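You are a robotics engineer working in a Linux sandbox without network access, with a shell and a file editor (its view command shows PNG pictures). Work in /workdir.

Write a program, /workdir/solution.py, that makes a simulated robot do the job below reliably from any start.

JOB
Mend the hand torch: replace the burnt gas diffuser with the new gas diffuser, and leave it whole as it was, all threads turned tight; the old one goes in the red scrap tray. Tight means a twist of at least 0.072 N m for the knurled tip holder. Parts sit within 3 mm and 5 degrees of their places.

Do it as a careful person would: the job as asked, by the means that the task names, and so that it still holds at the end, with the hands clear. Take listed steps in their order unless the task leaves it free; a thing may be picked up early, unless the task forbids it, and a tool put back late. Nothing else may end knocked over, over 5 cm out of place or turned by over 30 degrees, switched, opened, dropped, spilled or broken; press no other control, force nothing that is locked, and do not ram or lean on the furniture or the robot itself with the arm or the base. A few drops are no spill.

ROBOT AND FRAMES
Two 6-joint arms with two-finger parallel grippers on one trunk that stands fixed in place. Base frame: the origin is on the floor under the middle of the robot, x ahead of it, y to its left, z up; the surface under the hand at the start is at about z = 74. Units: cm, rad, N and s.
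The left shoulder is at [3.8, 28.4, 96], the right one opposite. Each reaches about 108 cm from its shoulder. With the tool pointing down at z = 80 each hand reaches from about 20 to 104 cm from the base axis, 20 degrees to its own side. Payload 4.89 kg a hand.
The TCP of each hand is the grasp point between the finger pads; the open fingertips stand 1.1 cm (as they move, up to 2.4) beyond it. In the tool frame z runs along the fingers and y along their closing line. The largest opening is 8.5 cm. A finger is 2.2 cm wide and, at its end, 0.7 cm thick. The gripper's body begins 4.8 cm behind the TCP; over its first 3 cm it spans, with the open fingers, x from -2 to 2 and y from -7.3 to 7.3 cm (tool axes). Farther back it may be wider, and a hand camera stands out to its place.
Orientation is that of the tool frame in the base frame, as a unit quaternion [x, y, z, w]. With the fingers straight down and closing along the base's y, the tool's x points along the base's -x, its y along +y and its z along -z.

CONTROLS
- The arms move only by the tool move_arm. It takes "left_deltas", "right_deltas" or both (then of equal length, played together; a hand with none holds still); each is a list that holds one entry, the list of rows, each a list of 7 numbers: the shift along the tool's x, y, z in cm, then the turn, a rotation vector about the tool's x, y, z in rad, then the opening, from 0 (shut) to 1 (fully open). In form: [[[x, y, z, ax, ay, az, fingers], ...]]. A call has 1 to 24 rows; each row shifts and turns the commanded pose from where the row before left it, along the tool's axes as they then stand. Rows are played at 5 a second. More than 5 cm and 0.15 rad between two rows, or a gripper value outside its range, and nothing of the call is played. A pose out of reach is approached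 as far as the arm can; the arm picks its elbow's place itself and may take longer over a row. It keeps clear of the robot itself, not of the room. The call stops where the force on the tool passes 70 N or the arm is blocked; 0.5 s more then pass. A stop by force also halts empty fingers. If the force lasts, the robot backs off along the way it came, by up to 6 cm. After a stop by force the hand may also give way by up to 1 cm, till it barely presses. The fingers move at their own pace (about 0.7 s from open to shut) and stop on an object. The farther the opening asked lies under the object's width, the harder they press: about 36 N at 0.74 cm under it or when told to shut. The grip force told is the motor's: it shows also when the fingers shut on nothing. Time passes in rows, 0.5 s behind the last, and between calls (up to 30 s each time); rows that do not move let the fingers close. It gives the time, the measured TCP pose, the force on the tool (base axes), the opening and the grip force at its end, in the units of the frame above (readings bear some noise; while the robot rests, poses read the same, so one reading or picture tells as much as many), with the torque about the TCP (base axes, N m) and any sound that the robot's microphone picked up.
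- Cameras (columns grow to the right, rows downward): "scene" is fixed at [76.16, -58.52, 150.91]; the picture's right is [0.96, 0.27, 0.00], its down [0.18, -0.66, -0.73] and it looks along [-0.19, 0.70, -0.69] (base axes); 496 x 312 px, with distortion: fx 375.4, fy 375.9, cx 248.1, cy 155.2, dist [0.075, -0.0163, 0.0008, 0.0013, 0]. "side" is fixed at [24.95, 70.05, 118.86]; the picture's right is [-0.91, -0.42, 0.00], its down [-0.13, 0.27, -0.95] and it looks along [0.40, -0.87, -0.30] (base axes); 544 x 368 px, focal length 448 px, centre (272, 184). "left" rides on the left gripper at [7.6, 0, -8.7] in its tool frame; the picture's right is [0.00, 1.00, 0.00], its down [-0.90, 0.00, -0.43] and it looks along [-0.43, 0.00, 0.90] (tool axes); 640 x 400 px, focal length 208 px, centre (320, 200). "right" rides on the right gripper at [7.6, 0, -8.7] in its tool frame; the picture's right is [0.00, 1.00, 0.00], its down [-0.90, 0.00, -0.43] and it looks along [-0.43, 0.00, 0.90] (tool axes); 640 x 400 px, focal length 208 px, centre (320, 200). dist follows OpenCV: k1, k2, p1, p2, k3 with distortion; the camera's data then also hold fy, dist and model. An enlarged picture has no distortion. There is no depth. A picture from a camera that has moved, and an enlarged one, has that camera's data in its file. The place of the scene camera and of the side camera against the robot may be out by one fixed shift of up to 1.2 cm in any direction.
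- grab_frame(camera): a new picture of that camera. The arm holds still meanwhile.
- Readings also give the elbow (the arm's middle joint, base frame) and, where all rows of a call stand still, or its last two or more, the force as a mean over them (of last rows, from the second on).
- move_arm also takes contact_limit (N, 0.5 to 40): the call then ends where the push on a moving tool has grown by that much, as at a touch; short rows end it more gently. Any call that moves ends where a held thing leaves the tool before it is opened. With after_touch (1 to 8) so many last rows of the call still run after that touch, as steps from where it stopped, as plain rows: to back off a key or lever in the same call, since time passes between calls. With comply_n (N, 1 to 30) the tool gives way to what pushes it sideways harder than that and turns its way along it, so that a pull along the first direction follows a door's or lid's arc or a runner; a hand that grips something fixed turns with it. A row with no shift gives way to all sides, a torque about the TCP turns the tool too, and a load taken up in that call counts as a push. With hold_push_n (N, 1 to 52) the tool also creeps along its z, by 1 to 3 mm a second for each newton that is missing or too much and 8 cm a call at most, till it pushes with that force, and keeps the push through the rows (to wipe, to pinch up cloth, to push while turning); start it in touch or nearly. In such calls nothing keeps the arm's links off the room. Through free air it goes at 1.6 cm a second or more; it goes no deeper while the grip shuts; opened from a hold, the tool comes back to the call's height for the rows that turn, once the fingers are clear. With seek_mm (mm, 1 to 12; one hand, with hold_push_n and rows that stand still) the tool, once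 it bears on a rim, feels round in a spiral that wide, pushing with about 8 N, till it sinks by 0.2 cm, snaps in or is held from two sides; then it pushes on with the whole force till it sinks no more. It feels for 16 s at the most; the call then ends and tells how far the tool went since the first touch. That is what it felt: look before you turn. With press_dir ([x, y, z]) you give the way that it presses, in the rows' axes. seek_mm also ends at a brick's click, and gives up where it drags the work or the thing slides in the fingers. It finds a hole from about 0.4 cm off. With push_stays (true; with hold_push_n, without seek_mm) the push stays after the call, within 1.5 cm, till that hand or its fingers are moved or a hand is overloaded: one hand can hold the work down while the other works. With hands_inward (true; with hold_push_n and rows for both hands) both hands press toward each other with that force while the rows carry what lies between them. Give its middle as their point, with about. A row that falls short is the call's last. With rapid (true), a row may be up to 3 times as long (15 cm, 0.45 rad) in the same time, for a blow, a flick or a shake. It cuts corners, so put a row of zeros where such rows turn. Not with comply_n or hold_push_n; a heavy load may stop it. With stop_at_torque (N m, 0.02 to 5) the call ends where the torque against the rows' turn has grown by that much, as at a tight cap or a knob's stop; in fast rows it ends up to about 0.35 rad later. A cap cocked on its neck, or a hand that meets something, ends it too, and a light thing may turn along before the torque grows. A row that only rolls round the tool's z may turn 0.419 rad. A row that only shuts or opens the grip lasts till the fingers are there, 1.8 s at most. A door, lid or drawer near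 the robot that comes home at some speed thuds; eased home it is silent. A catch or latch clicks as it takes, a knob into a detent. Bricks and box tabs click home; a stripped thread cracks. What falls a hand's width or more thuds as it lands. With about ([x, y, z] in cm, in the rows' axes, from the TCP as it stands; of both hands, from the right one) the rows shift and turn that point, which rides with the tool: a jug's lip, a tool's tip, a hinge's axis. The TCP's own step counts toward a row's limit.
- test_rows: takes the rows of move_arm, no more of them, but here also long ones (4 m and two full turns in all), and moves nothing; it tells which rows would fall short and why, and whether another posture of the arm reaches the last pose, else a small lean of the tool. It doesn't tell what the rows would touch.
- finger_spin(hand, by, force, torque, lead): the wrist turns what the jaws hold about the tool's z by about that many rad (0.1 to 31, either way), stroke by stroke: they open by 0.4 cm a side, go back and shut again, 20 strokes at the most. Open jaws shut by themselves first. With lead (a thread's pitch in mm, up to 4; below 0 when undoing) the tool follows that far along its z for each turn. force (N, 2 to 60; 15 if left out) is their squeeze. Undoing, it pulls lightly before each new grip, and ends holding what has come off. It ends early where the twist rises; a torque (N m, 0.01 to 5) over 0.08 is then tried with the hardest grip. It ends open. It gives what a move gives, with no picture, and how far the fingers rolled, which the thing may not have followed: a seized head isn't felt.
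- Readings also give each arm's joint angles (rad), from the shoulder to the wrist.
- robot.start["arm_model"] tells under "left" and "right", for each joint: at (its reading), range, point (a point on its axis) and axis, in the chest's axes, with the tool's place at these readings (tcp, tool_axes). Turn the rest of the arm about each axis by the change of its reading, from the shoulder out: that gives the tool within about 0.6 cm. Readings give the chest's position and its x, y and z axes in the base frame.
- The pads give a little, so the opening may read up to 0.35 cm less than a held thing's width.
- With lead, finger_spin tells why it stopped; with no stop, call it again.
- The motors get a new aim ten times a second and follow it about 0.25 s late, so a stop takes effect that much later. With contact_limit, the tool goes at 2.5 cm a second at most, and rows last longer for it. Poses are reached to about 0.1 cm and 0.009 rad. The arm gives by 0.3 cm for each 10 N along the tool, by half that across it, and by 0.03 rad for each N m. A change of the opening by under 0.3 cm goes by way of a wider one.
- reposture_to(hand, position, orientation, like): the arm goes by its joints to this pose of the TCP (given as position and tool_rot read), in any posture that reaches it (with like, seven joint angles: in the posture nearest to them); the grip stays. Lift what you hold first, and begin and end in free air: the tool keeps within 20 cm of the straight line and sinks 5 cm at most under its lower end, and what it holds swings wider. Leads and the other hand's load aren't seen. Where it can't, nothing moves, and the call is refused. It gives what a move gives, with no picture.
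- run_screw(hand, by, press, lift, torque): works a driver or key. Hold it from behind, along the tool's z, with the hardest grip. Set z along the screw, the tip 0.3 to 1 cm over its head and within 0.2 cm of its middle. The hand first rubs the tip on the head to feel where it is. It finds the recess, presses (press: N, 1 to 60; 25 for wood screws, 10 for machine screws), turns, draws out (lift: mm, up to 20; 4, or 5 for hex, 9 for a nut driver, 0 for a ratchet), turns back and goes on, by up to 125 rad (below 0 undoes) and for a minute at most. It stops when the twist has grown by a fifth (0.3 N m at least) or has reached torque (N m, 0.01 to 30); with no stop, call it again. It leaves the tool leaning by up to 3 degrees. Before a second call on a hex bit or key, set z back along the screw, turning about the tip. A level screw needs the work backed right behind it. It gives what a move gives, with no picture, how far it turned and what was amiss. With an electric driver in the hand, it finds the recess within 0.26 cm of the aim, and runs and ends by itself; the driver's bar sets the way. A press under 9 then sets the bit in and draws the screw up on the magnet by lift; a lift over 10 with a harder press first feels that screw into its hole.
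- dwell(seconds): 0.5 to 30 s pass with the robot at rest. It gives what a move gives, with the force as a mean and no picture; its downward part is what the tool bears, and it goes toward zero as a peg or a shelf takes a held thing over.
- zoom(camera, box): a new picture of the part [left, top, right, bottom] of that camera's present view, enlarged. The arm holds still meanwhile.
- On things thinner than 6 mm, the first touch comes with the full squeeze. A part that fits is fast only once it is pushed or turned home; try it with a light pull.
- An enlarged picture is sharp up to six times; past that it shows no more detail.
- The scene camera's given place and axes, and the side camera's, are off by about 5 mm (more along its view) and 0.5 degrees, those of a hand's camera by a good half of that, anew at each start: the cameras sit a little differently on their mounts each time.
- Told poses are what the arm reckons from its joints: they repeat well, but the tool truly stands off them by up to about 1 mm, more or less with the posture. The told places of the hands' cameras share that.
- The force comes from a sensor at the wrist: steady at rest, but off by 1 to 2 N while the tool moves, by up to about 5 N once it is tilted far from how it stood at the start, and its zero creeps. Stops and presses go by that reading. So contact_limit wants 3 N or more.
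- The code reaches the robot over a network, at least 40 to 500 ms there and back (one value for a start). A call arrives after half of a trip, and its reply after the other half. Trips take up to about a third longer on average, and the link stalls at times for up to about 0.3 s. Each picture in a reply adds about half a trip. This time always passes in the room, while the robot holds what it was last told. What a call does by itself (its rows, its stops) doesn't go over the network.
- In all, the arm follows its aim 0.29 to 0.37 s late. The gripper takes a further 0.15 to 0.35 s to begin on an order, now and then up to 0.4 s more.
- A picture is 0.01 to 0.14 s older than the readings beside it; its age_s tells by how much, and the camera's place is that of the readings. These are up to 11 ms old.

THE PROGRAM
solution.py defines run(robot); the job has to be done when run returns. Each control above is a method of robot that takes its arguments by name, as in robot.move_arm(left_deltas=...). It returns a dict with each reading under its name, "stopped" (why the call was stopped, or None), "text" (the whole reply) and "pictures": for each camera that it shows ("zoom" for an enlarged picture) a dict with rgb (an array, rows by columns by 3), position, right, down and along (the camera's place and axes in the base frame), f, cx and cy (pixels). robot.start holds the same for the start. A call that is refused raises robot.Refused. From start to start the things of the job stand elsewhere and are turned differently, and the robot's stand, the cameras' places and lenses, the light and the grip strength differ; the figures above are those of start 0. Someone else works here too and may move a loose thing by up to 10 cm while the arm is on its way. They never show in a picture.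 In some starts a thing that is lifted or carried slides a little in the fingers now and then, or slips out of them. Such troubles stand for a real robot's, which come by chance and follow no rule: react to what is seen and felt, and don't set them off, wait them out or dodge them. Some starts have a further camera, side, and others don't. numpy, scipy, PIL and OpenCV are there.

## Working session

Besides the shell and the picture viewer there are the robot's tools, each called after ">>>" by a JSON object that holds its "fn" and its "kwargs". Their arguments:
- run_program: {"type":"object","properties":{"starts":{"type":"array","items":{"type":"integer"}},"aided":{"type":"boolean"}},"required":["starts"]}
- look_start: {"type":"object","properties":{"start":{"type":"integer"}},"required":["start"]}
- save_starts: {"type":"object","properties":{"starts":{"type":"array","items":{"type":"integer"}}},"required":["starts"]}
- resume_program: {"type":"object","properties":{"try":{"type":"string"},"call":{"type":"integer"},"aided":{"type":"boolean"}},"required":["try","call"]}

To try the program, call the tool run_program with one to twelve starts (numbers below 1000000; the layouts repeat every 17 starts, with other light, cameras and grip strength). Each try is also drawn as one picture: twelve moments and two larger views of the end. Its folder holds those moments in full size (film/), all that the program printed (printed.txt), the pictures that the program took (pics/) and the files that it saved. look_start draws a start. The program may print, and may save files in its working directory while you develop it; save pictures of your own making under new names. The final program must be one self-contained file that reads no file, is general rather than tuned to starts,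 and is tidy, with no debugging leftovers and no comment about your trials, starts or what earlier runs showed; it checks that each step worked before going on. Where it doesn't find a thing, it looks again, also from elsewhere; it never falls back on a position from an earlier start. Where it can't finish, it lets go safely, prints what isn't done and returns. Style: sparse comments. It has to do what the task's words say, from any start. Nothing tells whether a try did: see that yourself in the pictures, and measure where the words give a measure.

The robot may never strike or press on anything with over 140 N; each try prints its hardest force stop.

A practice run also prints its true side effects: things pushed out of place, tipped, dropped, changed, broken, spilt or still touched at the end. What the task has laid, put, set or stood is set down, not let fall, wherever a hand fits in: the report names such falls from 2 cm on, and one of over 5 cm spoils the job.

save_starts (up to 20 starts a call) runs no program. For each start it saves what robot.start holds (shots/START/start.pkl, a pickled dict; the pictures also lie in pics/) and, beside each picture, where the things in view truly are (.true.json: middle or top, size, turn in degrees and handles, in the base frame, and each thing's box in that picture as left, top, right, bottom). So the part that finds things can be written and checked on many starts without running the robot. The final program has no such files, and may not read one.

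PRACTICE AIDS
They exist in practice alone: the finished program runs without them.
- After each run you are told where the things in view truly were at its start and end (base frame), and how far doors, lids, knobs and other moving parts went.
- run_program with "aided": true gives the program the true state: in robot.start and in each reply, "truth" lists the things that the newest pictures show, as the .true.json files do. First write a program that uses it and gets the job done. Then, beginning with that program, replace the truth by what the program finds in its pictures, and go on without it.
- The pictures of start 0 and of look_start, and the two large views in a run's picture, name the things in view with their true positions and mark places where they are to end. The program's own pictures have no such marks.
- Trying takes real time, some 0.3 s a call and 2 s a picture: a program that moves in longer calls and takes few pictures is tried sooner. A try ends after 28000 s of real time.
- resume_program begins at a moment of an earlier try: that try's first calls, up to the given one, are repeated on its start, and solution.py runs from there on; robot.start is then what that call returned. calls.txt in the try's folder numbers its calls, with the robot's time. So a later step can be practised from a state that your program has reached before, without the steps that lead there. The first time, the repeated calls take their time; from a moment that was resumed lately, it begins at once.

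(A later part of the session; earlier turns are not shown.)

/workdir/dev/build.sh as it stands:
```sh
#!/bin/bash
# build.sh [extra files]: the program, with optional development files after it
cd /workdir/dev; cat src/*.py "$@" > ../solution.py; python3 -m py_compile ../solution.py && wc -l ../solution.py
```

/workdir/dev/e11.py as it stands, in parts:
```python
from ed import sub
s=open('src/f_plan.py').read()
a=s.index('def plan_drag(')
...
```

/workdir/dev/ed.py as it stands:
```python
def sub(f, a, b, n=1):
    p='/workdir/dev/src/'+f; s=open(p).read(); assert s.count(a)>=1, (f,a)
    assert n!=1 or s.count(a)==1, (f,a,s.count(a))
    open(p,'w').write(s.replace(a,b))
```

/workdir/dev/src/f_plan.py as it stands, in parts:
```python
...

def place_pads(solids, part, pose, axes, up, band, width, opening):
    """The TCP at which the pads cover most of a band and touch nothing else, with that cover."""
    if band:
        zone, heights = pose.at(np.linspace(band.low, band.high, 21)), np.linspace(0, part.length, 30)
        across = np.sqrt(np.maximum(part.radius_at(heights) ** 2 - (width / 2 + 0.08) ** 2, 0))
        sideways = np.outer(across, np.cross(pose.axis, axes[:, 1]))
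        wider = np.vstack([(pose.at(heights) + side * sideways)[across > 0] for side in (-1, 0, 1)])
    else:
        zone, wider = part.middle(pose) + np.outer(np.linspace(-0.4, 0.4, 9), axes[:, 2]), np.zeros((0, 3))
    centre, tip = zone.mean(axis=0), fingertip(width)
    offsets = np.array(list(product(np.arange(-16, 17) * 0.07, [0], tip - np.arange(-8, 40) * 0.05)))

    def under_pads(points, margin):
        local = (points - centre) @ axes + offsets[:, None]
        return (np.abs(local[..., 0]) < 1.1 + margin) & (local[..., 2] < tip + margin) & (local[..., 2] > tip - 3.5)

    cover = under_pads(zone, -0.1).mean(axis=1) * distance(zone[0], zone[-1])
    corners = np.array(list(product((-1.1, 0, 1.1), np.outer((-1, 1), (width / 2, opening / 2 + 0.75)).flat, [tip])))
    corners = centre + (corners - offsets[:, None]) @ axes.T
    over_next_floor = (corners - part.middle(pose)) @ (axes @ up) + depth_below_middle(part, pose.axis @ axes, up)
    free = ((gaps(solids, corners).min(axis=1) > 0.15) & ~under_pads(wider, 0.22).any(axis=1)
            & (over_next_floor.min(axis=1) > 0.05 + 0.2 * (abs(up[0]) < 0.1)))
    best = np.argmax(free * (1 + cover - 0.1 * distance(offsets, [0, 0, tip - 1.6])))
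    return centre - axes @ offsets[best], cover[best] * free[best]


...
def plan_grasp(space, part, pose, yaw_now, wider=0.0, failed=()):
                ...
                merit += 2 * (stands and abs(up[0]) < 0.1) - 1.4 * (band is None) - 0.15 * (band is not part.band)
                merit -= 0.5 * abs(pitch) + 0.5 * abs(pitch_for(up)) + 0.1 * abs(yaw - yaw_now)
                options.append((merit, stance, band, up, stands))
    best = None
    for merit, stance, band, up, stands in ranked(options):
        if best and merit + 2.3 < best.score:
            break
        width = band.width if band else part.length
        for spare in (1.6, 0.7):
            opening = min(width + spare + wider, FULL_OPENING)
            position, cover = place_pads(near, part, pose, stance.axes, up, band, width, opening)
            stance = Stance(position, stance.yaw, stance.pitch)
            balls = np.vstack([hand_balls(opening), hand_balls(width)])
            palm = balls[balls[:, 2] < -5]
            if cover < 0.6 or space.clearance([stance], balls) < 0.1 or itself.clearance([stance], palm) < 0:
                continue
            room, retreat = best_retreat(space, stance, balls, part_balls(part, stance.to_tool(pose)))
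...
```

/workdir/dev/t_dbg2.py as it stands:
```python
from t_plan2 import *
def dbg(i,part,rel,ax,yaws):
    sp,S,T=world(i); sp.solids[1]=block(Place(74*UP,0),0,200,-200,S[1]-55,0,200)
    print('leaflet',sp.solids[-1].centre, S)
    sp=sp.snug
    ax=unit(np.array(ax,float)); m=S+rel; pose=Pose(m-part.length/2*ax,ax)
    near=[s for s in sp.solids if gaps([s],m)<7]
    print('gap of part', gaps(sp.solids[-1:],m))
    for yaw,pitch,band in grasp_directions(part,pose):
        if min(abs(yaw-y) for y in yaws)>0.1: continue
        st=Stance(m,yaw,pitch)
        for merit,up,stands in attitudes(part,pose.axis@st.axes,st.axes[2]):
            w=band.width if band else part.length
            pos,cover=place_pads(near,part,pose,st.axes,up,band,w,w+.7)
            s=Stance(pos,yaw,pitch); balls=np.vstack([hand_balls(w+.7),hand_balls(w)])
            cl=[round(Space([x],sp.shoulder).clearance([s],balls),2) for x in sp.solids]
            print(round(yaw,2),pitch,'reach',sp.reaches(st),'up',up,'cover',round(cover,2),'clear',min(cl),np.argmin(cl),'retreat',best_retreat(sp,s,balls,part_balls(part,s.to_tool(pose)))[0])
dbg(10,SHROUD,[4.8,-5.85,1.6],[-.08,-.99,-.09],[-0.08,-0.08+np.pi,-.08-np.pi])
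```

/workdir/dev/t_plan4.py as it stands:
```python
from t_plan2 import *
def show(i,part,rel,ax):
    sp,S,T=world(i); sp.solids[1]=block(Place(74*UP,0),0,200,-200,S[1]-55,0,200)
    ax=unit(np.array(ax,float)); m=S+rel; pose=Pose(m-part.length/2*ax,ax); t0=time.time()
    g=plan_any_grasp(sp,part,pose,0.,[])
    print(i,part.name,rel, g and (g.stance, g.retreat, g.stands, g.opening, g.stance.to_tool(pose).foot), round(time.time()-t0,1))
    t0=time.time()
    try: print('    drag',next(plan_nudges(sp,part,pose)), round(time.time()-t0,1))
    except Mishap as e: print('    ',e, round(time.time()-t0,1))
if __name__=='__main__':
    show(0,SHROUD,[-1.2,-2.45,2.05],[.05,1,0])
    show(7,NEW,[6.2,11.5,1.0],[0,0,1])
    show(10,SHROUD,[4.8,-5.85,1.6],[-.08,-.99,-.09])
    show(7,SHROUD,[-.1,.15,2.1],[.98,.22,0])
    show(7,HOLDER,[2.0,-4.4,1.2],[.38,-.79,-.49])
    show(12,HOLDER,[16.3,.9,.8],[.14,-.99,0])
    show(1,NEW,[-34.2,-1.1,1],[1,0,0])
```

```bash
cd /workdir/dev; python3 - <<'E'
from ed import sub
sub('f_plan.py','''def place_pads(solids, part, pose, axes, up, band, width, opening):
    """The TCP at which the pads cover most of a band and touch nothing else, with that cover."""''','''def place_pads(solids, part, pose, axes, up, band, width, opening, gap):
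    """The TCP at which the pads cover most of a band and keep a gap to all else, with that cover."""''')
sub('f_plan.py','min(axis=1) > 0.15) & ~under_pads','min(axis=1) > gap) & ~under_pads')
sub('f_plan.py','''        for spare in (1.6, 0.7):''','''        for spare, gap in ((1.6, 0.15), (0.7, 0.15), (0.7, 0.5)):''')
sub('f_plan.py','up, band, width, opening)\n','up, band, width, opening, gap)\n')
E
sed -i 's/band,w,w+.7)/band,w,w+.7,.5)/' t_dbg2.py; sed -i '$d' t_dbg2.py; echo "dbg(7,NEW,[6.2,11.5,1.0],[0,0,1],[0,.26,-.26])" >> t_dbg2.py; python3 t_dbg2.py | grep True;  time python3 t_plan4.py
```

```text
-0.26 -0.2 reach True up [-0.199  0.    -0.98 ] cover 1.1 clear -0.22 3 retreat -0.2242895997171357
-0.26 -0.3 reach True up [-0.296  0.    -0.955] cover 1.1 clear -0.25 3 retreat -0.2469536261091303
-0.26 -0.4 reach True up [-0.389  0.    -0.921] cover 1.02 clear -0.47 4 retreat -0.47340431961879115
-0.26 -0.5 reach True up [-0.479  0.    -0.878] cover 1.02 clear -0.75 4 retreat -0.7523671342631156
-0.26 -0.62 reach True up [ 0.814  0.    -0.581] cover 0.71 clear -1.77 13 retreat -1.7678202926928286
-0.26 -0.62 reach True up [-0.581  0.    -0.814] cover 1.1 clear -1.22 12 retreat -1.216487257914761
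-0.26 -0.79 reach True up [ 0.704  0.    -0.71 ] cover 0.71 clear -1.96 13 retreat -2.0815637156766407
-0.26 -0.79 reach True up [-0.71   0.    -0.704] cover 1.34 clear -2.04 13 retreat -2.035247206110329
-0.26 -0.95 reach True up [ 0.582  0.    -0.813] cover 0.86 clear -2.51 13 retreat -2.510142886419622
0.0 -0.2 reach True up [-0.199  0.    -0.98 ] cover 1.18 clear 0.27 9 retreat 0.2683095981586785
0.0 -0.3 reach True up [-0.296  0.    -0.955] cover 1.18 clear 0.22 4 retreat 0.22383100343953144
0.0 -0.4 reach True up [-0.389  0.    -0.921] cover 1.18 clear -0.18 4 retreat -0.1848186506620595
0.0 -0.5 reach True up [-0.479  0.    -0.878] cover 1.26 clear -0.77 3 retreat -0.7676637522283755
0.0 -0.62 reach True up [ 0.814  0.    -0.581] cover 0.71 clear -1.7 13 retreat -1.6970790357598902
0.0 -0.62 reach True up [-0.581  0.    -0.814] cover 1.26 clear -1.26 3 retreat -1.2649999999999992
0.0 -0.79 reach True up [ 0.704  0.    -0.71 ] cover 0.71 clear -2.49 13 retreat -2.489349164397818
0.0 -0.79 reach True up [-0.71   0.    -0.704] cover 1.34 clear -2.32 13 retreat -2.3188785262524734
0.0 -0.95 reach True up [ 0.582  0.    -0.813] cover 0.86 clear -2.8 13 retreat -2.803512433837784
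0.26 -0.2 reach True up [-0.199  0.    -0.98 ] cover 1.1 clear -0.84 4 retreat -0.842635696618376
0.26 -0.3 reach True up [-0.296  0.    -0.955] cover 1.02 clear -1.04 4 retreat -1.0374261307612214
0.26 -0.4 reach True up [-0.389  0.    -0.921] cover 0.94 clear -1.52 4 retreat -1.5166481612720615
0.26 -0.5 reach True up [-0.479  0.    -0.878] cover 1.02 clear -1.8 4 retreat -1.7951234947547698
0.26 -0.62 reach True up [ 0.814  0.    -0.581] cover 0.71 clear -1.86 4 retreat -1.8643372546965329
0.26 -0.62 reach True up [-0.581  0.    -0.814] cover 1.02 clear -1.9 4 retreat -1.8984240083346535
0.26 -0.79 reach True up [ 0.704  0.    -0.71 ] cover 0.71 clear -2.47 13 retreat -2.4672002899148504
0.26 -0.79 reach True up [-0.71   0.    -0.704] cover 1.34 clear -2.2 13 retreat -2.2000060065337186
0.26 -0.95 reach True up [ 0.582  0.    -0.813] cover 0.86 clear -2.77 13 retreat -2.7715313193804976
0 gas shroud [-1.2, -2.45, 2.05] (Stance(position=array([64.155, -5.351, 77.282]), yaw=np.float64(1.5208379310729538), pitch=-0.3), array([-0.015, -0.295,  0.955]), False, 4.359999999999999, array([1.411, 0.   , 0.854])) 4.0
    drag (Stance(position=array([61.141,  1.161, 77.977]), yaw=np.float64(0.5235987755982988), pitch=-0.79), array([ 2.55 , -4.417,  0.   ])) 3.0
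7 new gas diffuser [6.2, 11.5, 1.0] (Stance(position=array([81.532, 11.5  , 77.06 ]), yaw=np.float64(0.0), pitch=-0.2), array([0., 0., 1.]), True, 2.65, array([0.443, 0.   , 3.032])) 13.9
    drag (Stance(position=array([82.301,  8.32 , 77.845]), yaw=np.float64(0.0), pitch=-0.2), array([0. , 5.1, 0. ])) 1.0
10 gas shroud [4.8, -5.85, 1.6] (Stance(position=array([ 69.602, -10.794,  76.4  ]), yaw=np.float64(-0.08063287594517399), pitch=0), array([0., 0., 1.]), False, 8.5, array([-0.7  ,  3.984,  0.439])) 3.1
    drag (Stance(position=array([ 70.3  , -17.079,  77.101]), yaw=np.float64(0.0), pitch=0), array([0. , 5.1, 0. ])) 3.9
7 gas shroud [-0.1, 0.15, 2.1] (Stance(position=array([72.765, -0.442, 77.656]), yaw=np.float64(0.22082876972934834), pitch=-0.62), array([-0.567, -0.127,  0.814]), False, 3.46, array([1.962, 0.   , 0.511])) 1.3
    drag (Stance(position=array([79.044, -2.884, 78.027]), yaw=np.float64(1.5707963267948966), pitch=-0.79), array([-4.417,  2.55 ,  0.   ])) 5.4
7 tip holder [2.0, -4.4, 1.2] (Stance(position=array([78.266, -5.992, 76.786]), yaw=np.float64(2.0191390084715106), pitch=-0.3), array([0., 0., 1.]), False, 2.3600000000000003, array([-3.263,  0.   ,  1.602])) 1.9
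    drag (Stance(position=array([77.248, -3.291, 78.905]), yaw=np.float64(1.5707963267948966), pitch=-0.5), array([-2.   , -3.464,  0.   ])) 3.3
12 tip holder [16.3, 0.9, 0.8] None 4.6
    drag (Stance(position=array([92.076,  2.156, 77.925]), yaw=np.float64(-2.0943951023931953), pitch=0.4), array([-4.,  0.,  0.])) 0.9
1 new gas diffuser [-34.2, -1.1, 1] (Stance(position=array([27.841, -6.1  , 76.649]), yaw=np.float64(0.0), pitch=0.79), array([0., 0., 1.]), True, 3.55, array([ 0.617, -0.   ,  2.965])) 0.2
    drag (Stance(position=array([23.498, -6.1  , 77.179]), yaw=np.float64(0.0), pitch=0.2), array([4.6, 0. , 0. ])) 0.1
real	0m56.689s
user	0m55.052s
sys	0m1.369s
```

```bash
cd /workdir/dev; ./build.sh debug.py resume.py
```

```text
1741 ../solution.py
```

>>> {"fn": "resume_program", "kwargs": {"try": "017_start10", "call": 577, "aided": true}}

```text
start 10: the program ran to its end; ended at 1287 s after 95 calls; force stops 0; side effects: none; picture: runs/023_start10/film.png
truly, at the start (base frame, cm): new gas diffuser middle [45.0, -0.8, 75.0], turned -167.0 degrees; gas shroud middle [65.5, -5.0, 89.2], turned -90.0 degrees; red scrap tray top [53.7, 7.0, 74.4], turned -90.0 degrees; leaflet middle [80.7, -13.9, 87.3], turned -91.0 degrees
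truly, at the end (base frame, cm): new gas diffuser middle [45.9, -6.0, 75.0], turned -67.0 degrees; knurled tip holder middle [46.0, -34.0, 76.1], turned 3.0 degrees; gas shroud middle [63.8, -16.0, 78.0], turned -27.0 degrees; burnt gas diffuser middle [53.4, 6.9, 75.4], turned -90.0 degrees; red scrap tray top [53.7, 7.0, 74.4], turned -90.0 degrees; leaflet middle [80.9, -13.9, 87.3], turned -91.0 degrees
(array([ 64. , -18. ,  82.8]), 1) seen [ 64.02 -18.06  83.05] shift [0.15 0.04 0.  ] axis [ 0.81 -0.   -0.59] was [ 0.81 -0.   -0.59]
[1214 #53]      move_arm {'contact_limit': 5.0} p [ 62.54 -17.47  78.91] F [ 0.7  0.7 -0.6] M [-0.14 -0.15 -0.17] o 2.73 stopped in row 8 (right hand): touch [] {}
[1214 #53]  release ('gas shroud', array([ 64.  , -18.01,  74.19]), array([-0.  ,  0.01,  1.  ])) F [ 0.7  0.7 -0.6]
[1219 #57]   identify gas shroud [ 63.99 -17.99  74.12] 0.82 [ 63.93 -17.97  78.  ] [ 0. -0.  1.]
[1223 #59]  triangulate gas shroud 0.73 [ 63.94 -17.97  78.05] [ 0. -0.  1.] truth (array([ 63.9, -18. ,  78. ]), 0)
[1223 #59] located gas shroud [ 63.94 -17.97  78.05] [0. 0. 1.]
[1236 #67]  grip gas shroud True 2.75 26.3 at [ 63.94 -17.97  79.15] 1.57 -0.0 held [0.02 0.01 5.1 ]
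[1238 #69]   look {'cradle': (65.6, -5.0, 90), 'tray': (53.8, 7.0, 270), 'peg plate': (55.0, -14.0, 90), 'leaflet': (71.6, -13.4, -2)}
[1238 #69]  lower at [ 64.   -18.    74.12] 0.0
[1244 #71]  held gas shroud 0.86 prior 0.4 truth (array([ 64. , -18. ,  82.8]), 0) seen [ 64.15 -18.04  82.83] shift [-0.1  -0.04 -0.  ] axis [-0. -0. -1.] was [-0. -0. -1.]
[1250 #73]      move_arm {'contact_limit': 5.0} p [ 63.89 -18.    79.17] F [ 0.5  0.3 -0.3] M [-0.03  0.08  0.01] o 2.75 stopped in row 8 (right hand): touch [] {}
[1250 #73]  release ('gas shroud', array([ 63.97, -17.98,  74.07]), array([ 0., -0.,  1.])) F [ 0.5  0.3 -0.3]
[1254 #77]   identify gas shroud [ 63.99 -18.    74.12] 0.84 [ 63.92 -18.01  78.11] [-0. -0.  1.]
[1258 #79]  triangulate gas shroud 0.82 [ 63.94 -18.02  78.1 ] [-0. -0.  1.] truth (array([ 63.9, -18. ,  78. ]), 0)
[1258 #79] located gas shroud [ 63.94 -18.02  78.1 ] [0. 0. 1.]
[1270 #86]  grip gas shroud True 2.67 33.0 at [ 63.99 -18.    79.24] -0.78 0.0 held [ 0.02 -0.01  5.14]
RESULT True 158.29999999999995
[1272 #87] STEP <lambda>
[1272 #88]   look {'cradle': (65.6, -5.0, 90), 'tray': (53.8, 7.0, 270), 'peg plate': (55.0, -14.0, 90), 'leaflet': (71.6, -13.4, -2)}
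[1272 #88]  lower at [ 64.   -16.    74.12] -0.4
[1276 #90]  held gas shroud 0.77 prior 0.68 truth (array([ 63.9, -16. ,  82.8]), 0) seen [ 64.02 -16.    82.92] shift [-0.01 -0.02 -0.  ] axis [ 0.  0. -1.] was [ 0.  0. -1.]
[1282 #92]      move_arm {'contact_limit': 5.0} p [ 63.97 -16.02  79.25] F [-0.1  0.3  0.6] M [0.04 0.02 0.01] o 2.67 stopped in row 8 (right hand): touch [] {}
[1282 #92]  release ('gas shroud', array([ 63.95, -16.05,  74.11]), array([0.  , 0.01, 1.  ])) F [-0.1  0.3  0.6]
```

>>> {"fn": "resume_program", "kwargs": {"try": "017_start7", "call": 166, "aided": true}}

```text
start 7: the program ran to its end; ended at 493 s after 53 calls; force stops 0; side effects: none; picture: runs/024_start7/film.png
truly, at the start (base frame, cm): new gas diffuser middle [63.9, -13.6, 75.8], turned 28.0 degrees; gas shroud middle [75.5, 0.0, 89.2], turned -90.0 degrees; red scrap tray top [63.7, 12.0, 74.4], turned -90.0 degrees; scrap tray middle [63.7, 12.0, 75.2], turned -90.0 degrees
truly, at the end (base frame, cm): new gas diffuser middle [70.2, -29.9, 75.0], turned 66.0 degrees; knurled tip holder middle [56.0, -10.0, 76.1], turned -63.0 degrees; gas shroud middle [74.0, -11.9, 78.0], turned -90.0 degrees; burnt gas diffuser middle [63.6, 11.9, 75.4], turned -89.0 degrees; red scrap tray top [63.7, 12.0, 74.4], turned -90.0 degrees
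CASE 017_start7 166 new gas diffuser
[405 #7]  grip new gas diffuser False 1.16 0.0 at [75.41 -0.07 89.6 ] -0.0 0.0 held 
[410 #11]   look {'cradle': (75.4, -0.1, 90), 'tray': (63.6, 12.0, 90), 'peg plate': (64.8, -9.2, 90), 'leaflet': (82.6, -1.7, -1)}
[410 #12]   identify new gas diffuser [81.25 11.25 74.03] 0.78 [81.58 11.39 75.03] [-0.01 -0.    1.  ]
[415 #14]   identify new gas diffuser [81.58 11.39 74.03] 0.88 [81.58 11.46 75.02] [-0. -0.  1.]
[418 #16]  triangulate new gas diffuser 0.83 [81.59 11.47 75.  ] [-0.   -0.01  1.  ] truth (array([81.7, 11.5, 75. ]), 0)
[418 #16] located new gas diffuser [81.59 11.47 75.  ] [0. 0. 1.]
[446 #24]  grip new gas diffuser True 1.89 30.8 at [81.3  11.42 77.11] -0.0 -0.2 held [0.34 0.01 3.1 ]
[447 #26]   look {'cradle': (75.4, -0.1, 90), 'tray': (63.6, 12.0, 90), 'peg plate': (64.8, -9.2, 90), 'leaflet': (82.6, -1.7, -1)}
[447 #26]  lower at [ 72.   -28.    74.03] 0.0
[456 #29]  held new gas diffuser 0.67 prior 0.42 truth (array([ 72.2, -27.9,  77.7]), 0) seen [ 72.1  -27.96  77.7 ] shift [-0.04  0.08  0.  ] axis [-0.2  -0.01 -0.98] was [-0.2  -0.01 -0.98]
[461 #32]      move_arm {'contact_limit': 5.0} p [ 71.69 -28.02  77.1 ] F [-0.2 -0.5  1.5] M [0.09 0.03 0.02] o 1.89 stopped in row 8 (right hand): touch [] {}
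[461 #32]  release ('new gas diffuser', array([ 72.  , -28.03,  74.  ]), array([0., 0., 1.])) F [-0.2 -0.5  1.5]
[465 #36]   identify new gas diffuser [ 72.   -28.03  74.03] 0.93 [ 72.03 -28.02  75.02] [-0.  0.  1.]
[467 #38]  triangulate new gas diffuser 0.89 [ 72.02 -28.01  75.05] [-0. -0.  1.] truth (array([ 72.1, -28. ,  75. ]), 0)
[467 #38] located new gas diffuser [ 72.02 -28.01  75.05] [0. 0. 1.]
[478 #44]  grip new gas diffuser True 1.8 27.8 at [ 71.93 -28.06  76.74] 0.79 -0.0 held [-0.1  -0.    2.69]
RESULT True 85.60000000000002
[480 #45] STEP <lambda>
[480 #46]   look {'cradle': (75.4, -0.1, 90), 'tray': (63.6, 12.0, 90), 'peg plate': (64.8, -9.2, 90), 'leaflet': (82.6, -1.7, -1)}
[480 #46]  lower at [ 70.   -30.    74.03] 0.0
[483 #48]  held new gas diffuser 0.63 prior 0.45 truth (array([ 70.1, -29.9,  77.7]), 0) seen [ 69.89 -29.97  77.74] shift [0.16 0.02 0.  ] axis [ 0.  0. -1.] was [ 0.  0. -1.]
[488 #50]      move_arm {'contact_limit': 5.0} p [ 70.04 -29.96  76.75] F [-0.2  0.   1.5] M [ 0.07 -0.01  0.02] o 1.8 stopped in row 8 (right hand): touch [] {}
[488 #50]  release ('new gas diffuser', array([ 69.98, -29.96,  74.06]), array([0., 0., 1.])) F [-0.2  0.   1.5]
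```

>>> {"fn": "resume_program", "kwargs": {"try": "017_start12", "call": 376, "aided": true}}

```text
start 12: the program ran to its end; ended at 1014 s after 83 calls; force stops 0; side effects: none; picture: runs/025_start12/film.png
truly, at the start (base frame, cm): new gas diffuser middle [76.9, -7.2, 75.0], turned 116.0 degrees; gas shroud middle [75.5, 0.0, 89.2], turned -90.0 degrees; red scrap tray top [63.7, 12.0, 74.4], turned -90.0 degrees; scrap tray middle [63.7, 12.0, 75.2], turned -90.0 degrees
truly, at the end (base frame, cm): new gas diffuser middle [66.2, -33.8, 75.0], turned 26.0 degrees; knurled tip holder middle [78.1, -14.1, 76.1], turned -69.0 degrees; gas shroud middle [78.1, -28.1, 78.0], turned -22.0 degrees; burnt gas diffuser middle [63.5, 12.0, 75.4], turned -90.0 degrees; red scrap tray top [63.7, 12.0, 74.4], turned -90.0 degrees
older 0.42 prior 0.4 truth (array([ 82.1, -14.1,  79.1]), 3) seen [ 82.12 -13.99  79.61] shift [ 0.01 -0.03  0.  ] axis [ 0.66 -0.   -0.75] was [ 0.66 -0.   -0.75]
[937 #42]      move_arm {'contact_limit': 5.0} p [ 80.44 -13.44  78.72] F [3.  0.  2.8] M [ 0.06  0.47 -0.13] o 0.8 stopped in row 15 (right hand): touch [] {}
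[937 #42]  release ('tip holder', array([ 82.13, -14.03,  74.58]), array([-0.01,  0.  ,  1.  ])) F [3.  0.  2.8]
[942 #46]   identify tip holder [ 82.12 -14.03  74.01] 0.75 [ 81.96 -14.15  76.1 ] [0.01 0.   1.  ]
[947 #48]  triangulate tip holder 0.76 [ 81.97 -14.15  76.17] [ 0. -0.  1.] truth (array([ 82. , -14.2,  76.1]), 0)
[947 #48] located tip holder [ 81.97 -14.15  76.17] [0. 0. 1.]
[956 #53]  grip tip holder True 1.6 37.7 at [ 81.99 -14.16  76.77] 0.78 -0.0 held [0.01 0.   2.69]
[958 #55]   look {'cradle': (75.5, -0.0, 90), 'tray': (63.6, 12.0, 270), 'peg plate': (65.0, -9.0, 90), 'leaflet': (92.2, -9.4, -1)}
[958 #55]  lower at [ 80.   -16.    74.01] 0.0
[964 #57]  held tip holder 0.75 prior 0.39 truth (array([ 80.2, -16.1,  79.5]), 0) seen [ 80.08 -16.09  79.58] shift [-0.04 -0.08  0.  ] axis [-0. -0. -1.] was [-0. -0. -1.]
[969 #59]      move_arm {'contact_limit': 5.0} p [ 79.98 -15.99  76.78] F [-0.1  0.6  1.4] M [-0.09  0.01 -0.01] o 1.6 stopped in row 8 (right hand): touch [] {}
[969 #59]  release ('tip holder', array([ 80.01, -15.99,  74.09]), array([ 0., -0.,  1.])) F [-0.1  0.6  1.4]
[974 #63]   identify tip holder [ 80.01 -15.99  74.01] 0.72 [ 80.07 -16.05  76.12] [-0. -0.  1.]
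[977 #65]  triangulate tip holder 0.72 [ 80.08 -16.05  76.1 ] [0. 0. 1.] truth (array([ 80.1, -16.1,  76.1]), 0)
[977 #65] located tip holder [ 80.08 -16.05  76.1 ] [0. 0. 1.]
[992 #73]  grip tip holder True 1.55 36.4 at [ 80.08 -16.    76.64] -0.79 -0.0 held [-0.03 -0.01  2.63]
RESULT True 165.10000000000002
[994 #74] STEP <lambda>
[994 #75]   look {'cradle': (75.5, -0.0, 90), 'tray': (63.6, 12.0, 270), 'peg plate': (65.0, -9.0, 90), 'leaflet': (92.2, -9.4, -1)}
[994 #75]  lower at [ 78.   -14.    74.01] 0.0
[1000 #77]  held tip holder 0.75 prior 0.54 truth (array([ 78.1, -14.1,  79.6]), 0) seen [ 78.06 -14.06  79.57] shift [ 0.02 -0.05  0.  ] axis [-0.  0. -1.] was [-0.  0. -1.]
[1007 #80]      move_arm {'contact_limit': 5.0} p [ 78.04 -13.99  76.62] F [-0.3  0.7  0.8] M [-0.12  0.    0.01] o 1.55 stopped in row 8 (right hand): touch [] {}
[1007 #80]  release ('tip holder', array([ 78.06, -14.  ,  73.99]), array([0., 0., 1.])) F [-0.3  0.7  0.8]
```

```bash
cd /workdir; head -30 runs/025_start12/printed.txt | cut -c1-230
```

```text
CASE 017_start12 376 tip holder
[841 #7]  grip tip holder False 0.8 1.1 at [75.47  0.04 91.4 ] 0.0 0.0 held 
[846 #11]   look {'cradle': (75.5, -0.0, 90), 'tray': (63.6, 12.0, 270), 'peg plate': (65.0, -9.0, 90), 'leaflet': (92.2, -9.4, -1)}
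[846 #12]   identify tip holder [90.5   1.75 74.01] 0.68 [91.62  0.92 74.85] [ 0.13 -0.99  0.02]
[853 #14]   identify tip holder [91.62  0.92 74.01] 0.7 [91.7   0.9  74.86] [ 0.13 -0.99 -0.01]
[859 #16]  triangulate tip holder 0.67 [91.71  0.91 74.82] [ 0.13 -0.99 -0.02] truth (array([91.8,  0.9, 74.8]), 90)
[859 #16]   identify tip holder [91.62  0.92 74.01] 0.7 [91.77  0.99 74.67] [ 0.17 -0.98 -0.02]
[859 #16]  triangulate tip holder 0.66 [91.72  0.91 74.81] [ 0.13 -0.99 -0.01] truth (array([91.8,  0.9, 74.8]), 90)
[859 #16] located tip holder [91.71  0.91 74.82] [ 0.13 -0.99 -0.02]
[859 #16]  NUDGE [91.87  1.94 77.96] -2.09 0.5 [-4.  0.  0.]
[898 #27]   identify tip holder [91.71  0.91 74.01] 0.78 [90.51  1.09 74.58] [ 0.1  -0.99  0.07]
[904 #29]  triangulate tip holder 0.71 [90.46  1.09 74.76] [ 0.11 -0.99  0.05] truth (array([90.5,  1.1, 74.8]), 90)
[904 #29] located tip holder [90.46  1.09 74.76] [ 0.11 -0.99  0.05]
[920 #37]  grip tip holder True 0.8 41.5 at [88.98 -0.59 76.63] 1.13 -0.8 held [-1.42  0.01  4.28]
[922 #39]   look {'cradle': (75.5, -0.0, 90), 'tray': (63.6, 12.0, 270), 'peg plate': (65.0, -9.0, 90), 'leaflet': (92.2, -9.4, -1)}
[922 #39]  lower at [ 82.   -14.    74.01] 2.8
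[931 #41]  held tip holder 0.42 prior 0.4 truth (array([ 82.1, -14.1,  79.1]), 3) seen [ 82.12 -13.99  79.61] shift [ 0.01 -0.03  0.  ] axis [ 0.66 -0.   -0.75] was [ 0.66 -0.   -0.75]
[937 #42]      move_arm {'contact_limit': 5.0} p [ 80.44 -13.44  78.72] F [3.  0.  2.8] M [ 0.06  0.47 -0.13] o 0.8 stopped in row 15 (right hand): touch [] {}
[937 #42]  release ('tip holder', array([ 82.13, -14.03,  74.58]), array([-0.01,  0.  ,  1.  ])) F [3.  0.  2.8]
[942 #46]   identify tip holder [ 82.12 -14.03  74.01] 0.75 [ 81.96 -14.15  76.1 ] [0.01 0.   1.  ]
[947 #48]  triangulate tip holder 0.76 [ 81.97 -14.15  76.17] [ 0. -0.  1.] truth (array([ 82. , -14.2,  76.1]), 0)
[947 #48] located tip holder [ 81.97 -14.15  76.17] [0. 0. 1.]
[956 #53]  grip tip holder True 1.6 37.7 at [ 81.99 -14.16  76.77] 0.78 -0.0 held [0.01 0.   2.69]
[958 #55]   look {'cradle': (75.5, -0.0, 90), 'tray': (63.6, 12.0, 270), 'peg plate': (65.0, -9.0, 90), 'leaflet': (92.2, -9.4, -1)}
[958 #55]  lower at [ 80.   -16.    74.01] 0.0
[964 #57]  held tip holder 0.75 prior 0.39 truth (array([ 80.2, -16.1,  79.5]), 0) seen [ 80.08 -16.09  79.58] shift [-0.04 -0.08  0.  ] axis [-0. -0. -1.] was [-0. -0. -1.]
[969 #59]      move_arm {'contact_limit': 5.0} p [ 79.98 -15.99  76.78] F [-0.1  0.6  1.4] M [-0.09  0.01 -0.01] o 1.6 stopped in row 8 (right hand): touch [] {}
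[969 #59]  release ('tip holder', array([ 80.01, -15.99,  74.09]), array([ 0., -0.,  1.])) F [-0.1  0.6  1.4]
[974 #63]   identify tip holder [ 80.01 -15.99  74.01] 0.72 [ 80.07 -16.05  76.12] [-0. -0.  1.]
[977 #65]  triangulate tip holder 0.72 [ 80.08 -16.05  76.1 ] [0. 0. 1.] truth (array([ 80.1, -16.1,  76.1]), 0)
```

>>> {"fn": "resume_program", "kwargs": {"try": "017_start7", "call": 509, "aided": true}}

```text
start 7: the program ran to its end; ended at 1197 s after 98 calls; force stops 0; side effects: none; picture: runs/026_start7/film.png
truly, at the start (base frame, cm): new gas diffuser middle [63.9, -13.6, 75.8], turned 28.0 degrees; gas shroud middle [75.5, 0.0, 89.2], turned -90.0 degrees; red scrap tray top [63.7, 12.0, 74.4], turned -90.0 degrees; scrap tray middle [63.7, 12.0, 75.2], turned -90.0 degrees
truly, at the end (base frame, cm): knurled tip holder middle [58.1, -27.9, 76.1], turned 52.0 degrees; gas shroud middle [72.1, -28.0, 78.0], turned 31.0 degrees; burnt gas diffuser middle [63.6, 11.9, 75.4], turned -89.0 degrees; red scrap tray top [63.7, 12.0, 74.4], turned -90.0 degrees
 64. , -25.9,  79.5]), 1) seen [ 63.79 -25.92  79.51] shift [0.17 0.02 0.  ] axis [-0.69 -0.01 -0.72] was [-0.69 -0.01 -0.72]
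[1128 #57]      move_arm {'contact_limit': 5.0} p [ 62.27 -26.04  78.34] F [ 0.4 -0.5  2.7] M [0.08 0.23 0.05] o 0.8 stopped in row 8 (right hand): touch [] {}
[1128 #57]  release ('tip holder', array([ 64.01, -26.05,  74.04]), array([-0.01, -0.  ,  1.  ])) F [ 0.4 -0.5  2.7]
[1132 #61]   identify tip holder [ 63.99 -26.05  74.03] 0.72 [ 64.05 -25.99  76.14] [-0.  0.  1.]
[1136 #63]  triangulate tip holder 0.74 [ 64.05 -25.99  76.15] [-0. -0.  1.] truth (array([ 64.2, -25.9,  76.1]), 0)
[1136 #63] located tip holder [ 64.05 -25.99  76.15] [0. 0. 1.]
[1146 #69]  grip tip holder True 1.6 31.9 at [ 64.09 -26.03  76.67] 0.78 -0.01 held [0.02 0.   2.61]
[1148 #71]   look {'cradle': (75.4, -0.1, 90), 'tray': (63.6, 12.0, 90), 'peg plate': (64.8, -9.2, 90), 'leaflet': (82.6, -1.7, -1)}
[1148 #71]  lower at [ 60.   -30.    74.03] 0.0
[1154 #73]  held tip holder 0.74 prior 0.43 truth (array([ 60.1, -29.9,  79.5]), 0) seen [ 59.94 -29.89  79.5 ] shift [ 0.08  0.06 -0.  ] axis [-0.01 -0.   -1.  ] was [-0.01 -0.   -1.  ]
[1159 #75]      move_arm {'contact_limit': 5.0} p [ 60.12 -30.03  76.66] F [-0.2 -0.7  1.8] M [ 0.13 -0.06  0.03] o 1.6 stopped in row 7 (right hand): touch [] {}
[1159 #75]  release ('tip holder', array([ 60.02, -30.02,  74.05]), array([ 0.01, -0.  ,  1.  ])) F [-0.2 -0.7  1.8]
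[1163 #79]   identify tip holder [ 60.04 -30.03  74.03] 0.82 [ 60.04 -30.    76.13] [-0.  0.  1.]
[1166 #81]  triangulate tip holder 0.71 [ 60.06 -30.01  76.13] [0. 0. 1.] truth (array([ 60.2, -30. ,  76.1]), 0)
[1166 #81] located tip holder [ 60.06 -30.01  76.13] [0. 0. 1.]
[1179 #89]  grip tip holder True 1.63 28.8 at [ 60.06 -30.04  76.74] -0.78 -0.0 held [0.02 0.   2.7 ]
RESULT True 160.5999999999999
[1181 #90] STEP <lambda>
[1181 #91]   look {'cradle': (75.4, -0.1, 90), 'tray': (63.6, 12.0, 90), 'peg plate': (64.8, -9.2, 90), 'leaflet': (82.6, -1.7, -1)}
[1181 #91]  lower at [ 58.   -28.    74.03] 0.0
[1186 #93]  held tip holder 0.8 prior 0.75 truth (array([ 58.2, -28. ,  79.6]), 0) seen [ 58.08 -28.04  79.6 ] shift [-0.01  0.02  0.  ] axis [-0. -0. -1.] was [-0. -0. -1.]
[1192 #95]      move_arm {'contact_limit': 5.0} p [ 58.07 -27.99  76.73] F [-0.1 -0.8  2.2] M [ 0.13 -0.01  0.04] o 1.63 stopped in row 7 (right hand): touch [] {}
[1192 #95]  release ('tip holder', array([ 58.05, -27.98,  74.03]), array([ 0.  , -0.01,  1.  ])) F [-0.1 -0.8  2.2]
```

>>> {"fn": "resume_program", "kwargs": {"try": "017_start7", "call": 718, "aided": true}}

```text
start 7: the program ran to its end; ended at 1596 s after 107 calls; force stops 0; side effects: wt shroud was dropped, not set down; picture: runs/027_start7/film.png
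truly, at the start (base frame, cm): new gas diffuser middle [63.9, -13.6, 75.8], turned 28.0 degrees; gas shroud middle [75.5, 0.0, 89.2], turned -90.0 degrees; red scrap tray top [63.7, 12.0, 74.4], turned -90.0 degrees; scrap tray middle [63.7, 12.0, 75.2], turned -90.0 degrees
truly, at the end (base frame, cm): new gas diffuser middle [81.7, 11.5, 75.0], turned 106.0 degrees; knurled tip holder middle [74.1, -20.0, 74.8], turned -83.0 degrees; gas shroud middle [46.1, -12.0, 78.0], turned 72.0 degrees; burnt gas diffuser middle [63.6, 11.9, 75.4], turned -89.0 degrees; red scrap tray top [63.7, 12.0, 74.4], turned -90.0 degrees
5.9, -11.9,  82.9]), 1) seen [ 45.97 -11.91  82.88] shift [-0.05  0.05  0.  ] axis [-0.71 -0.   -0.71] was [-0.71 -0.   -0.71]
[1526 #68]      move_arm {'contact_limit': 5.0} p [ 44.68 -12.07  76.47] F [ 0.4 -0.1  2.3] M [0.05 0.11 0.05] o 2.75 stopped in row 8 (right hand): touch [] {}
[1526 #68]  release ('gas shroud', array([ 46.02, -12.06,  73.99]), array([-0., -0.,  1.])) F [ 0.4 -0.1  2.3]
[1532 #72]   identify gas shroud [ 46.02 -12.07  74.03] 0.86 [ 45.92 -12.07  77.93] [-0.01  0.    1.  ]
[1536 #74]  triangulate gas shroud 0.81 [ 45.89 -12.08  77.99] [-0.  0.  1.] truth (array([ 46., -12.,  78.]), 0)
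[1536 #74] located gas shroud [ 45.89 -12.08  77.99] [0. 0. 1.]
[1547 #81]  grip gas shroud True 2.72 30.2 at [ 45.94 -12.06  79.07] -0.78 0.0 held [0.01 0.01 5.08]
[1549 #83]   look {'cradle': (75.4, -0.1, 90), 'tray': (63.6, 12.0, 90), 'peg plate': (64.8, -9.2, 90), 'leaflet': (82.6, -1.7, -1)}
[1549 #83]  lower at [ 46.   -12.    74.03] 0.0
[1554 #85]  held gas shroud 0.69 prior 0.47 truth (array([ 46. , -12. ,  82.9]), 0) seen [ 45.93 -11.98  82.86] shift [0.05 0.04 0.  ] axis [ 0. -0. -1.] was [ 0. -0. -1.]
[1560 #87]      move_arm {'contact_limit': 5.0} p [ 46.08 -12.01  79.07] F [-0.5 -1.4  1.4] M [ 0.24 -0.1   0.04] o 2.72 stopped in row 7 (right hand): touch [] {}
[1560 #87]  release ('gas shroud', array([ 46.  , -11.98,  73.99]), array([ 0.  , -0.01,  1.  ])) F [-0.5 -1.4  1.4]
[1565 #91]   identify gas shroud [ 46.01 -12.01  74.03] 0.87 [ 46.03 -11.97  77.94] [-0.01  0.    1.  ]
[1569 #93]  triangulate gas shroud 0.76 [ 45.99 -11.97  78.02] [-0.  0.  1.] truth (array([ 46.1, -11.9,  78. ]), 0)
[1569 #93] located gas shroud [ 45.99 -11.97  78.02] [0. 0. 1.]
[1578 #98]  grip gas shroud True 2.6 31.3 at [ 45.96 -11.93  79.1 ] -0.79 0.0 held [-0.07 -0.01  5.08]
RESULT True 206.9000000000001
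[1580 #99] STEP <lambda>
[1580 #100]   look {'cradle': (75.4, -0.1, 90), 'tray': (63.6, 12.0, 90), 'peg plate': (64.8, -9.2, 90), 'leaflet': (82.6, -1.7, -1)}
[1580 #100]  lower at [ 46.   -12.    74.03] 0.0
[1584 #102]  held gas shroud 0.63 prior 0.42 truth (array([ 46.1, -11.9,  82.8]), 0) seen [ 46.02 -11.95  82.8 ] shift [ 0.04  0.05 -0.  ] axis [ 0.  0. -1.] was [ 0.  0. -1.]
[1590 #104]      move_arm {'contact_limit': 5.0} p [ 45.96 -12.04  79.11] F [-1.3 -1.1  1.8] M [ 0.19 -0.2   0.04] o 2.6 stopped in row 7 (right hand): touch [] {}
[1590 #104]  release ('gas shroud', array([ 46.01, -12.04,  74.03]), array([-0.01,  0.  ,  1.  ])) F [-1.3 -1.1  1.8]
```

>>> {"fn": "resume_program", "kwargs": {"try": "017_start12", "call": 822, "aided": true}}

```text
start 12: the program ran to its end; ended at 1869 s after 67 calls; force stops 0; side effects: wt shroud was dropped, not set down; picture: runs/028_start12/film.png
truly, at the start (base frame, cm): new gas diffuser middle [76.9, -7.2, 75.0], turned 116.0 degrees; gas shroud middle [75.5, 0.0, 89.2], turned -90.0 degrees; red scrap tray top [63.7, 12.0, 74.4], turned -90.0 degrees; scrap tray middle [63.7, 12.0, 75.2], turned -90.0 degrees
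truly, at the end (base frame, cm): new gas diffuser middle [56.0, -26.1, 75.0], turned 22.0 degrees; knurled tip holder middle [91.8, 0.9, 74.8], turned -172.0 degrees; gas shroud middle [80.0, -18.1, 78.0], turned 8.0 degrees; burnt gas diffuser middle [63.5, 12.0, 75.4], turned -90.0 degrees; red scrap tray top [63.7, 12.0, 74.4], turned -90.0 degrees
74.01] 0.45 [ 76.03 -17.3   75.34] [-0.99 -0.11 -0.03]
[1766 #29]   identify gas shroud [ 77.25 -17.25  74.01] 0.47 [ 76.05 -17.25  75.28] [-0.98 -0.19 -0.03]
[1784 #31]   identify gas shroud [ 76.05 -17.25  74.01] 0.5 [ 76.12 -17.11  75.36] [0.98 0.16 0.08]
[1790 #33]  triangulate gas shroud 0.6 [ 76.04 -17.14  75.28] [-0.99 -0.16  0.  ] truth (array([ 76.1, -17.1,  75.4]), 90)
[1790 #33]   identify gas shroud [ 76.05 -17.25  74.01] 0.65 [ 76.03 -17.16  75.33] [-0.99 -0.16  0.01]
[1790 #33]  triangulate gas shroud 0.6 [ 76.04 -17.14  75.28] [-0.99 -0.16  0.  ] truth (array([ 76.1, -17.1,  75.4]), 90)
[1790 #33] located gas shroud [ 76.04 -17.14  75.28] [-0.99 -0.16  0.  ]
[1804 #38]  grip gas shroud True 2.65 32.6 at [ 75.26 -17.28  76.75] 0.16 -0.62 held [-3.03 -0.01  4.  ]
[1806 #40]   look {'cradle': (75.5, -0.0, 90), 'tray': (63.6, 12.0, 270), 'peg plate': (65.0, -9.0, 90), 'leaflet': (92.2, -9.4, -1)}
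[1806 #40]  lower at [ 78.   -18.    74.01] 2.4
[1814 #42]  held gas shroud 0.77 prior 0.68 truth (array([ 78. , -18. ,  82.8]), 0) seen [ 78.01 -18.01  82.83] shift [-0.01 -0.02  0.  ] axis [ 0.81  0.   -0.59] was [ 0.81  0.   -0.59]
[1821 #44]      move_arm {'contact_limit': 5.0} p [ 76.92 -17.03  78.81] F [ 3.1 -0.9  0.7] M [ 0.11  0.28 -0.17] o 2.65 stopped in row 8 (right hand): touch [] {}
[1821 #44]  release ('gas shroud', array([ 78.04, -18.03,  74.02]), array([-0.01,  0.  ,  1.  ])) F [ 3.1 -0.9  0.7]
[1827 #48]   identify gas shroud [ 78.   -18.02  74.01] 0.83 [ 77.93 -17.99  77.92] [0.01 0.   1.  ]
[1832 #50]  triangulate gas shroud 0.8 [ 77.96 -18.02  77.96] [0. 0. 1.] truth (array([ 78., -18.,  78.]), 0)
[1832 #50] located gas shroud [ 77.96 -18.02  77.96] [0. 0. 1.]
[1846 #58]  grip gas shroud True 2.72 36.9 at [ 78.07 -18.06  78.95] 1.57 0.0 held [-0.05 -0.02  4.99]
RESULT True 132.79999999999995
[1848 #59] STEP <lambda>
[1848 #60]   look {'cradle': (75.5, -0.0, 90), 'tray': (63.6, 12.0, 270), 'peg plate': (65.0, -9.0, 90), 'leaflet': (92.2, -9.4, -1)}
[1848 #60]  lower at [ 80.   -18.    74.01] 0.0
[1854 #62]  held gas shroud 0.66 prior 0.33 truth (array([ 80.2, -18. ,  82.8]), 0) seen [ 80.16 -18.    82.77] shift [-0.14 -0.06 -0.  ] axis [ 0.  0. -1.] was [ 0.  0. -1.]
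[1860 #64]      move_arm {'contact_limit': 5.0} p [ 79.81 -18.04  78.98] F [-0.1  0.   1.8] M [-0.03  0.04  0.01] o 2.72 stopped in row 8 (right hand): touch [] {}
[1860 #64]  release ('gas shroud', array([ 80.  , -18.05,  73.99]), array([0., 0., 1.])) F [-0.1  0.   1.8]
```

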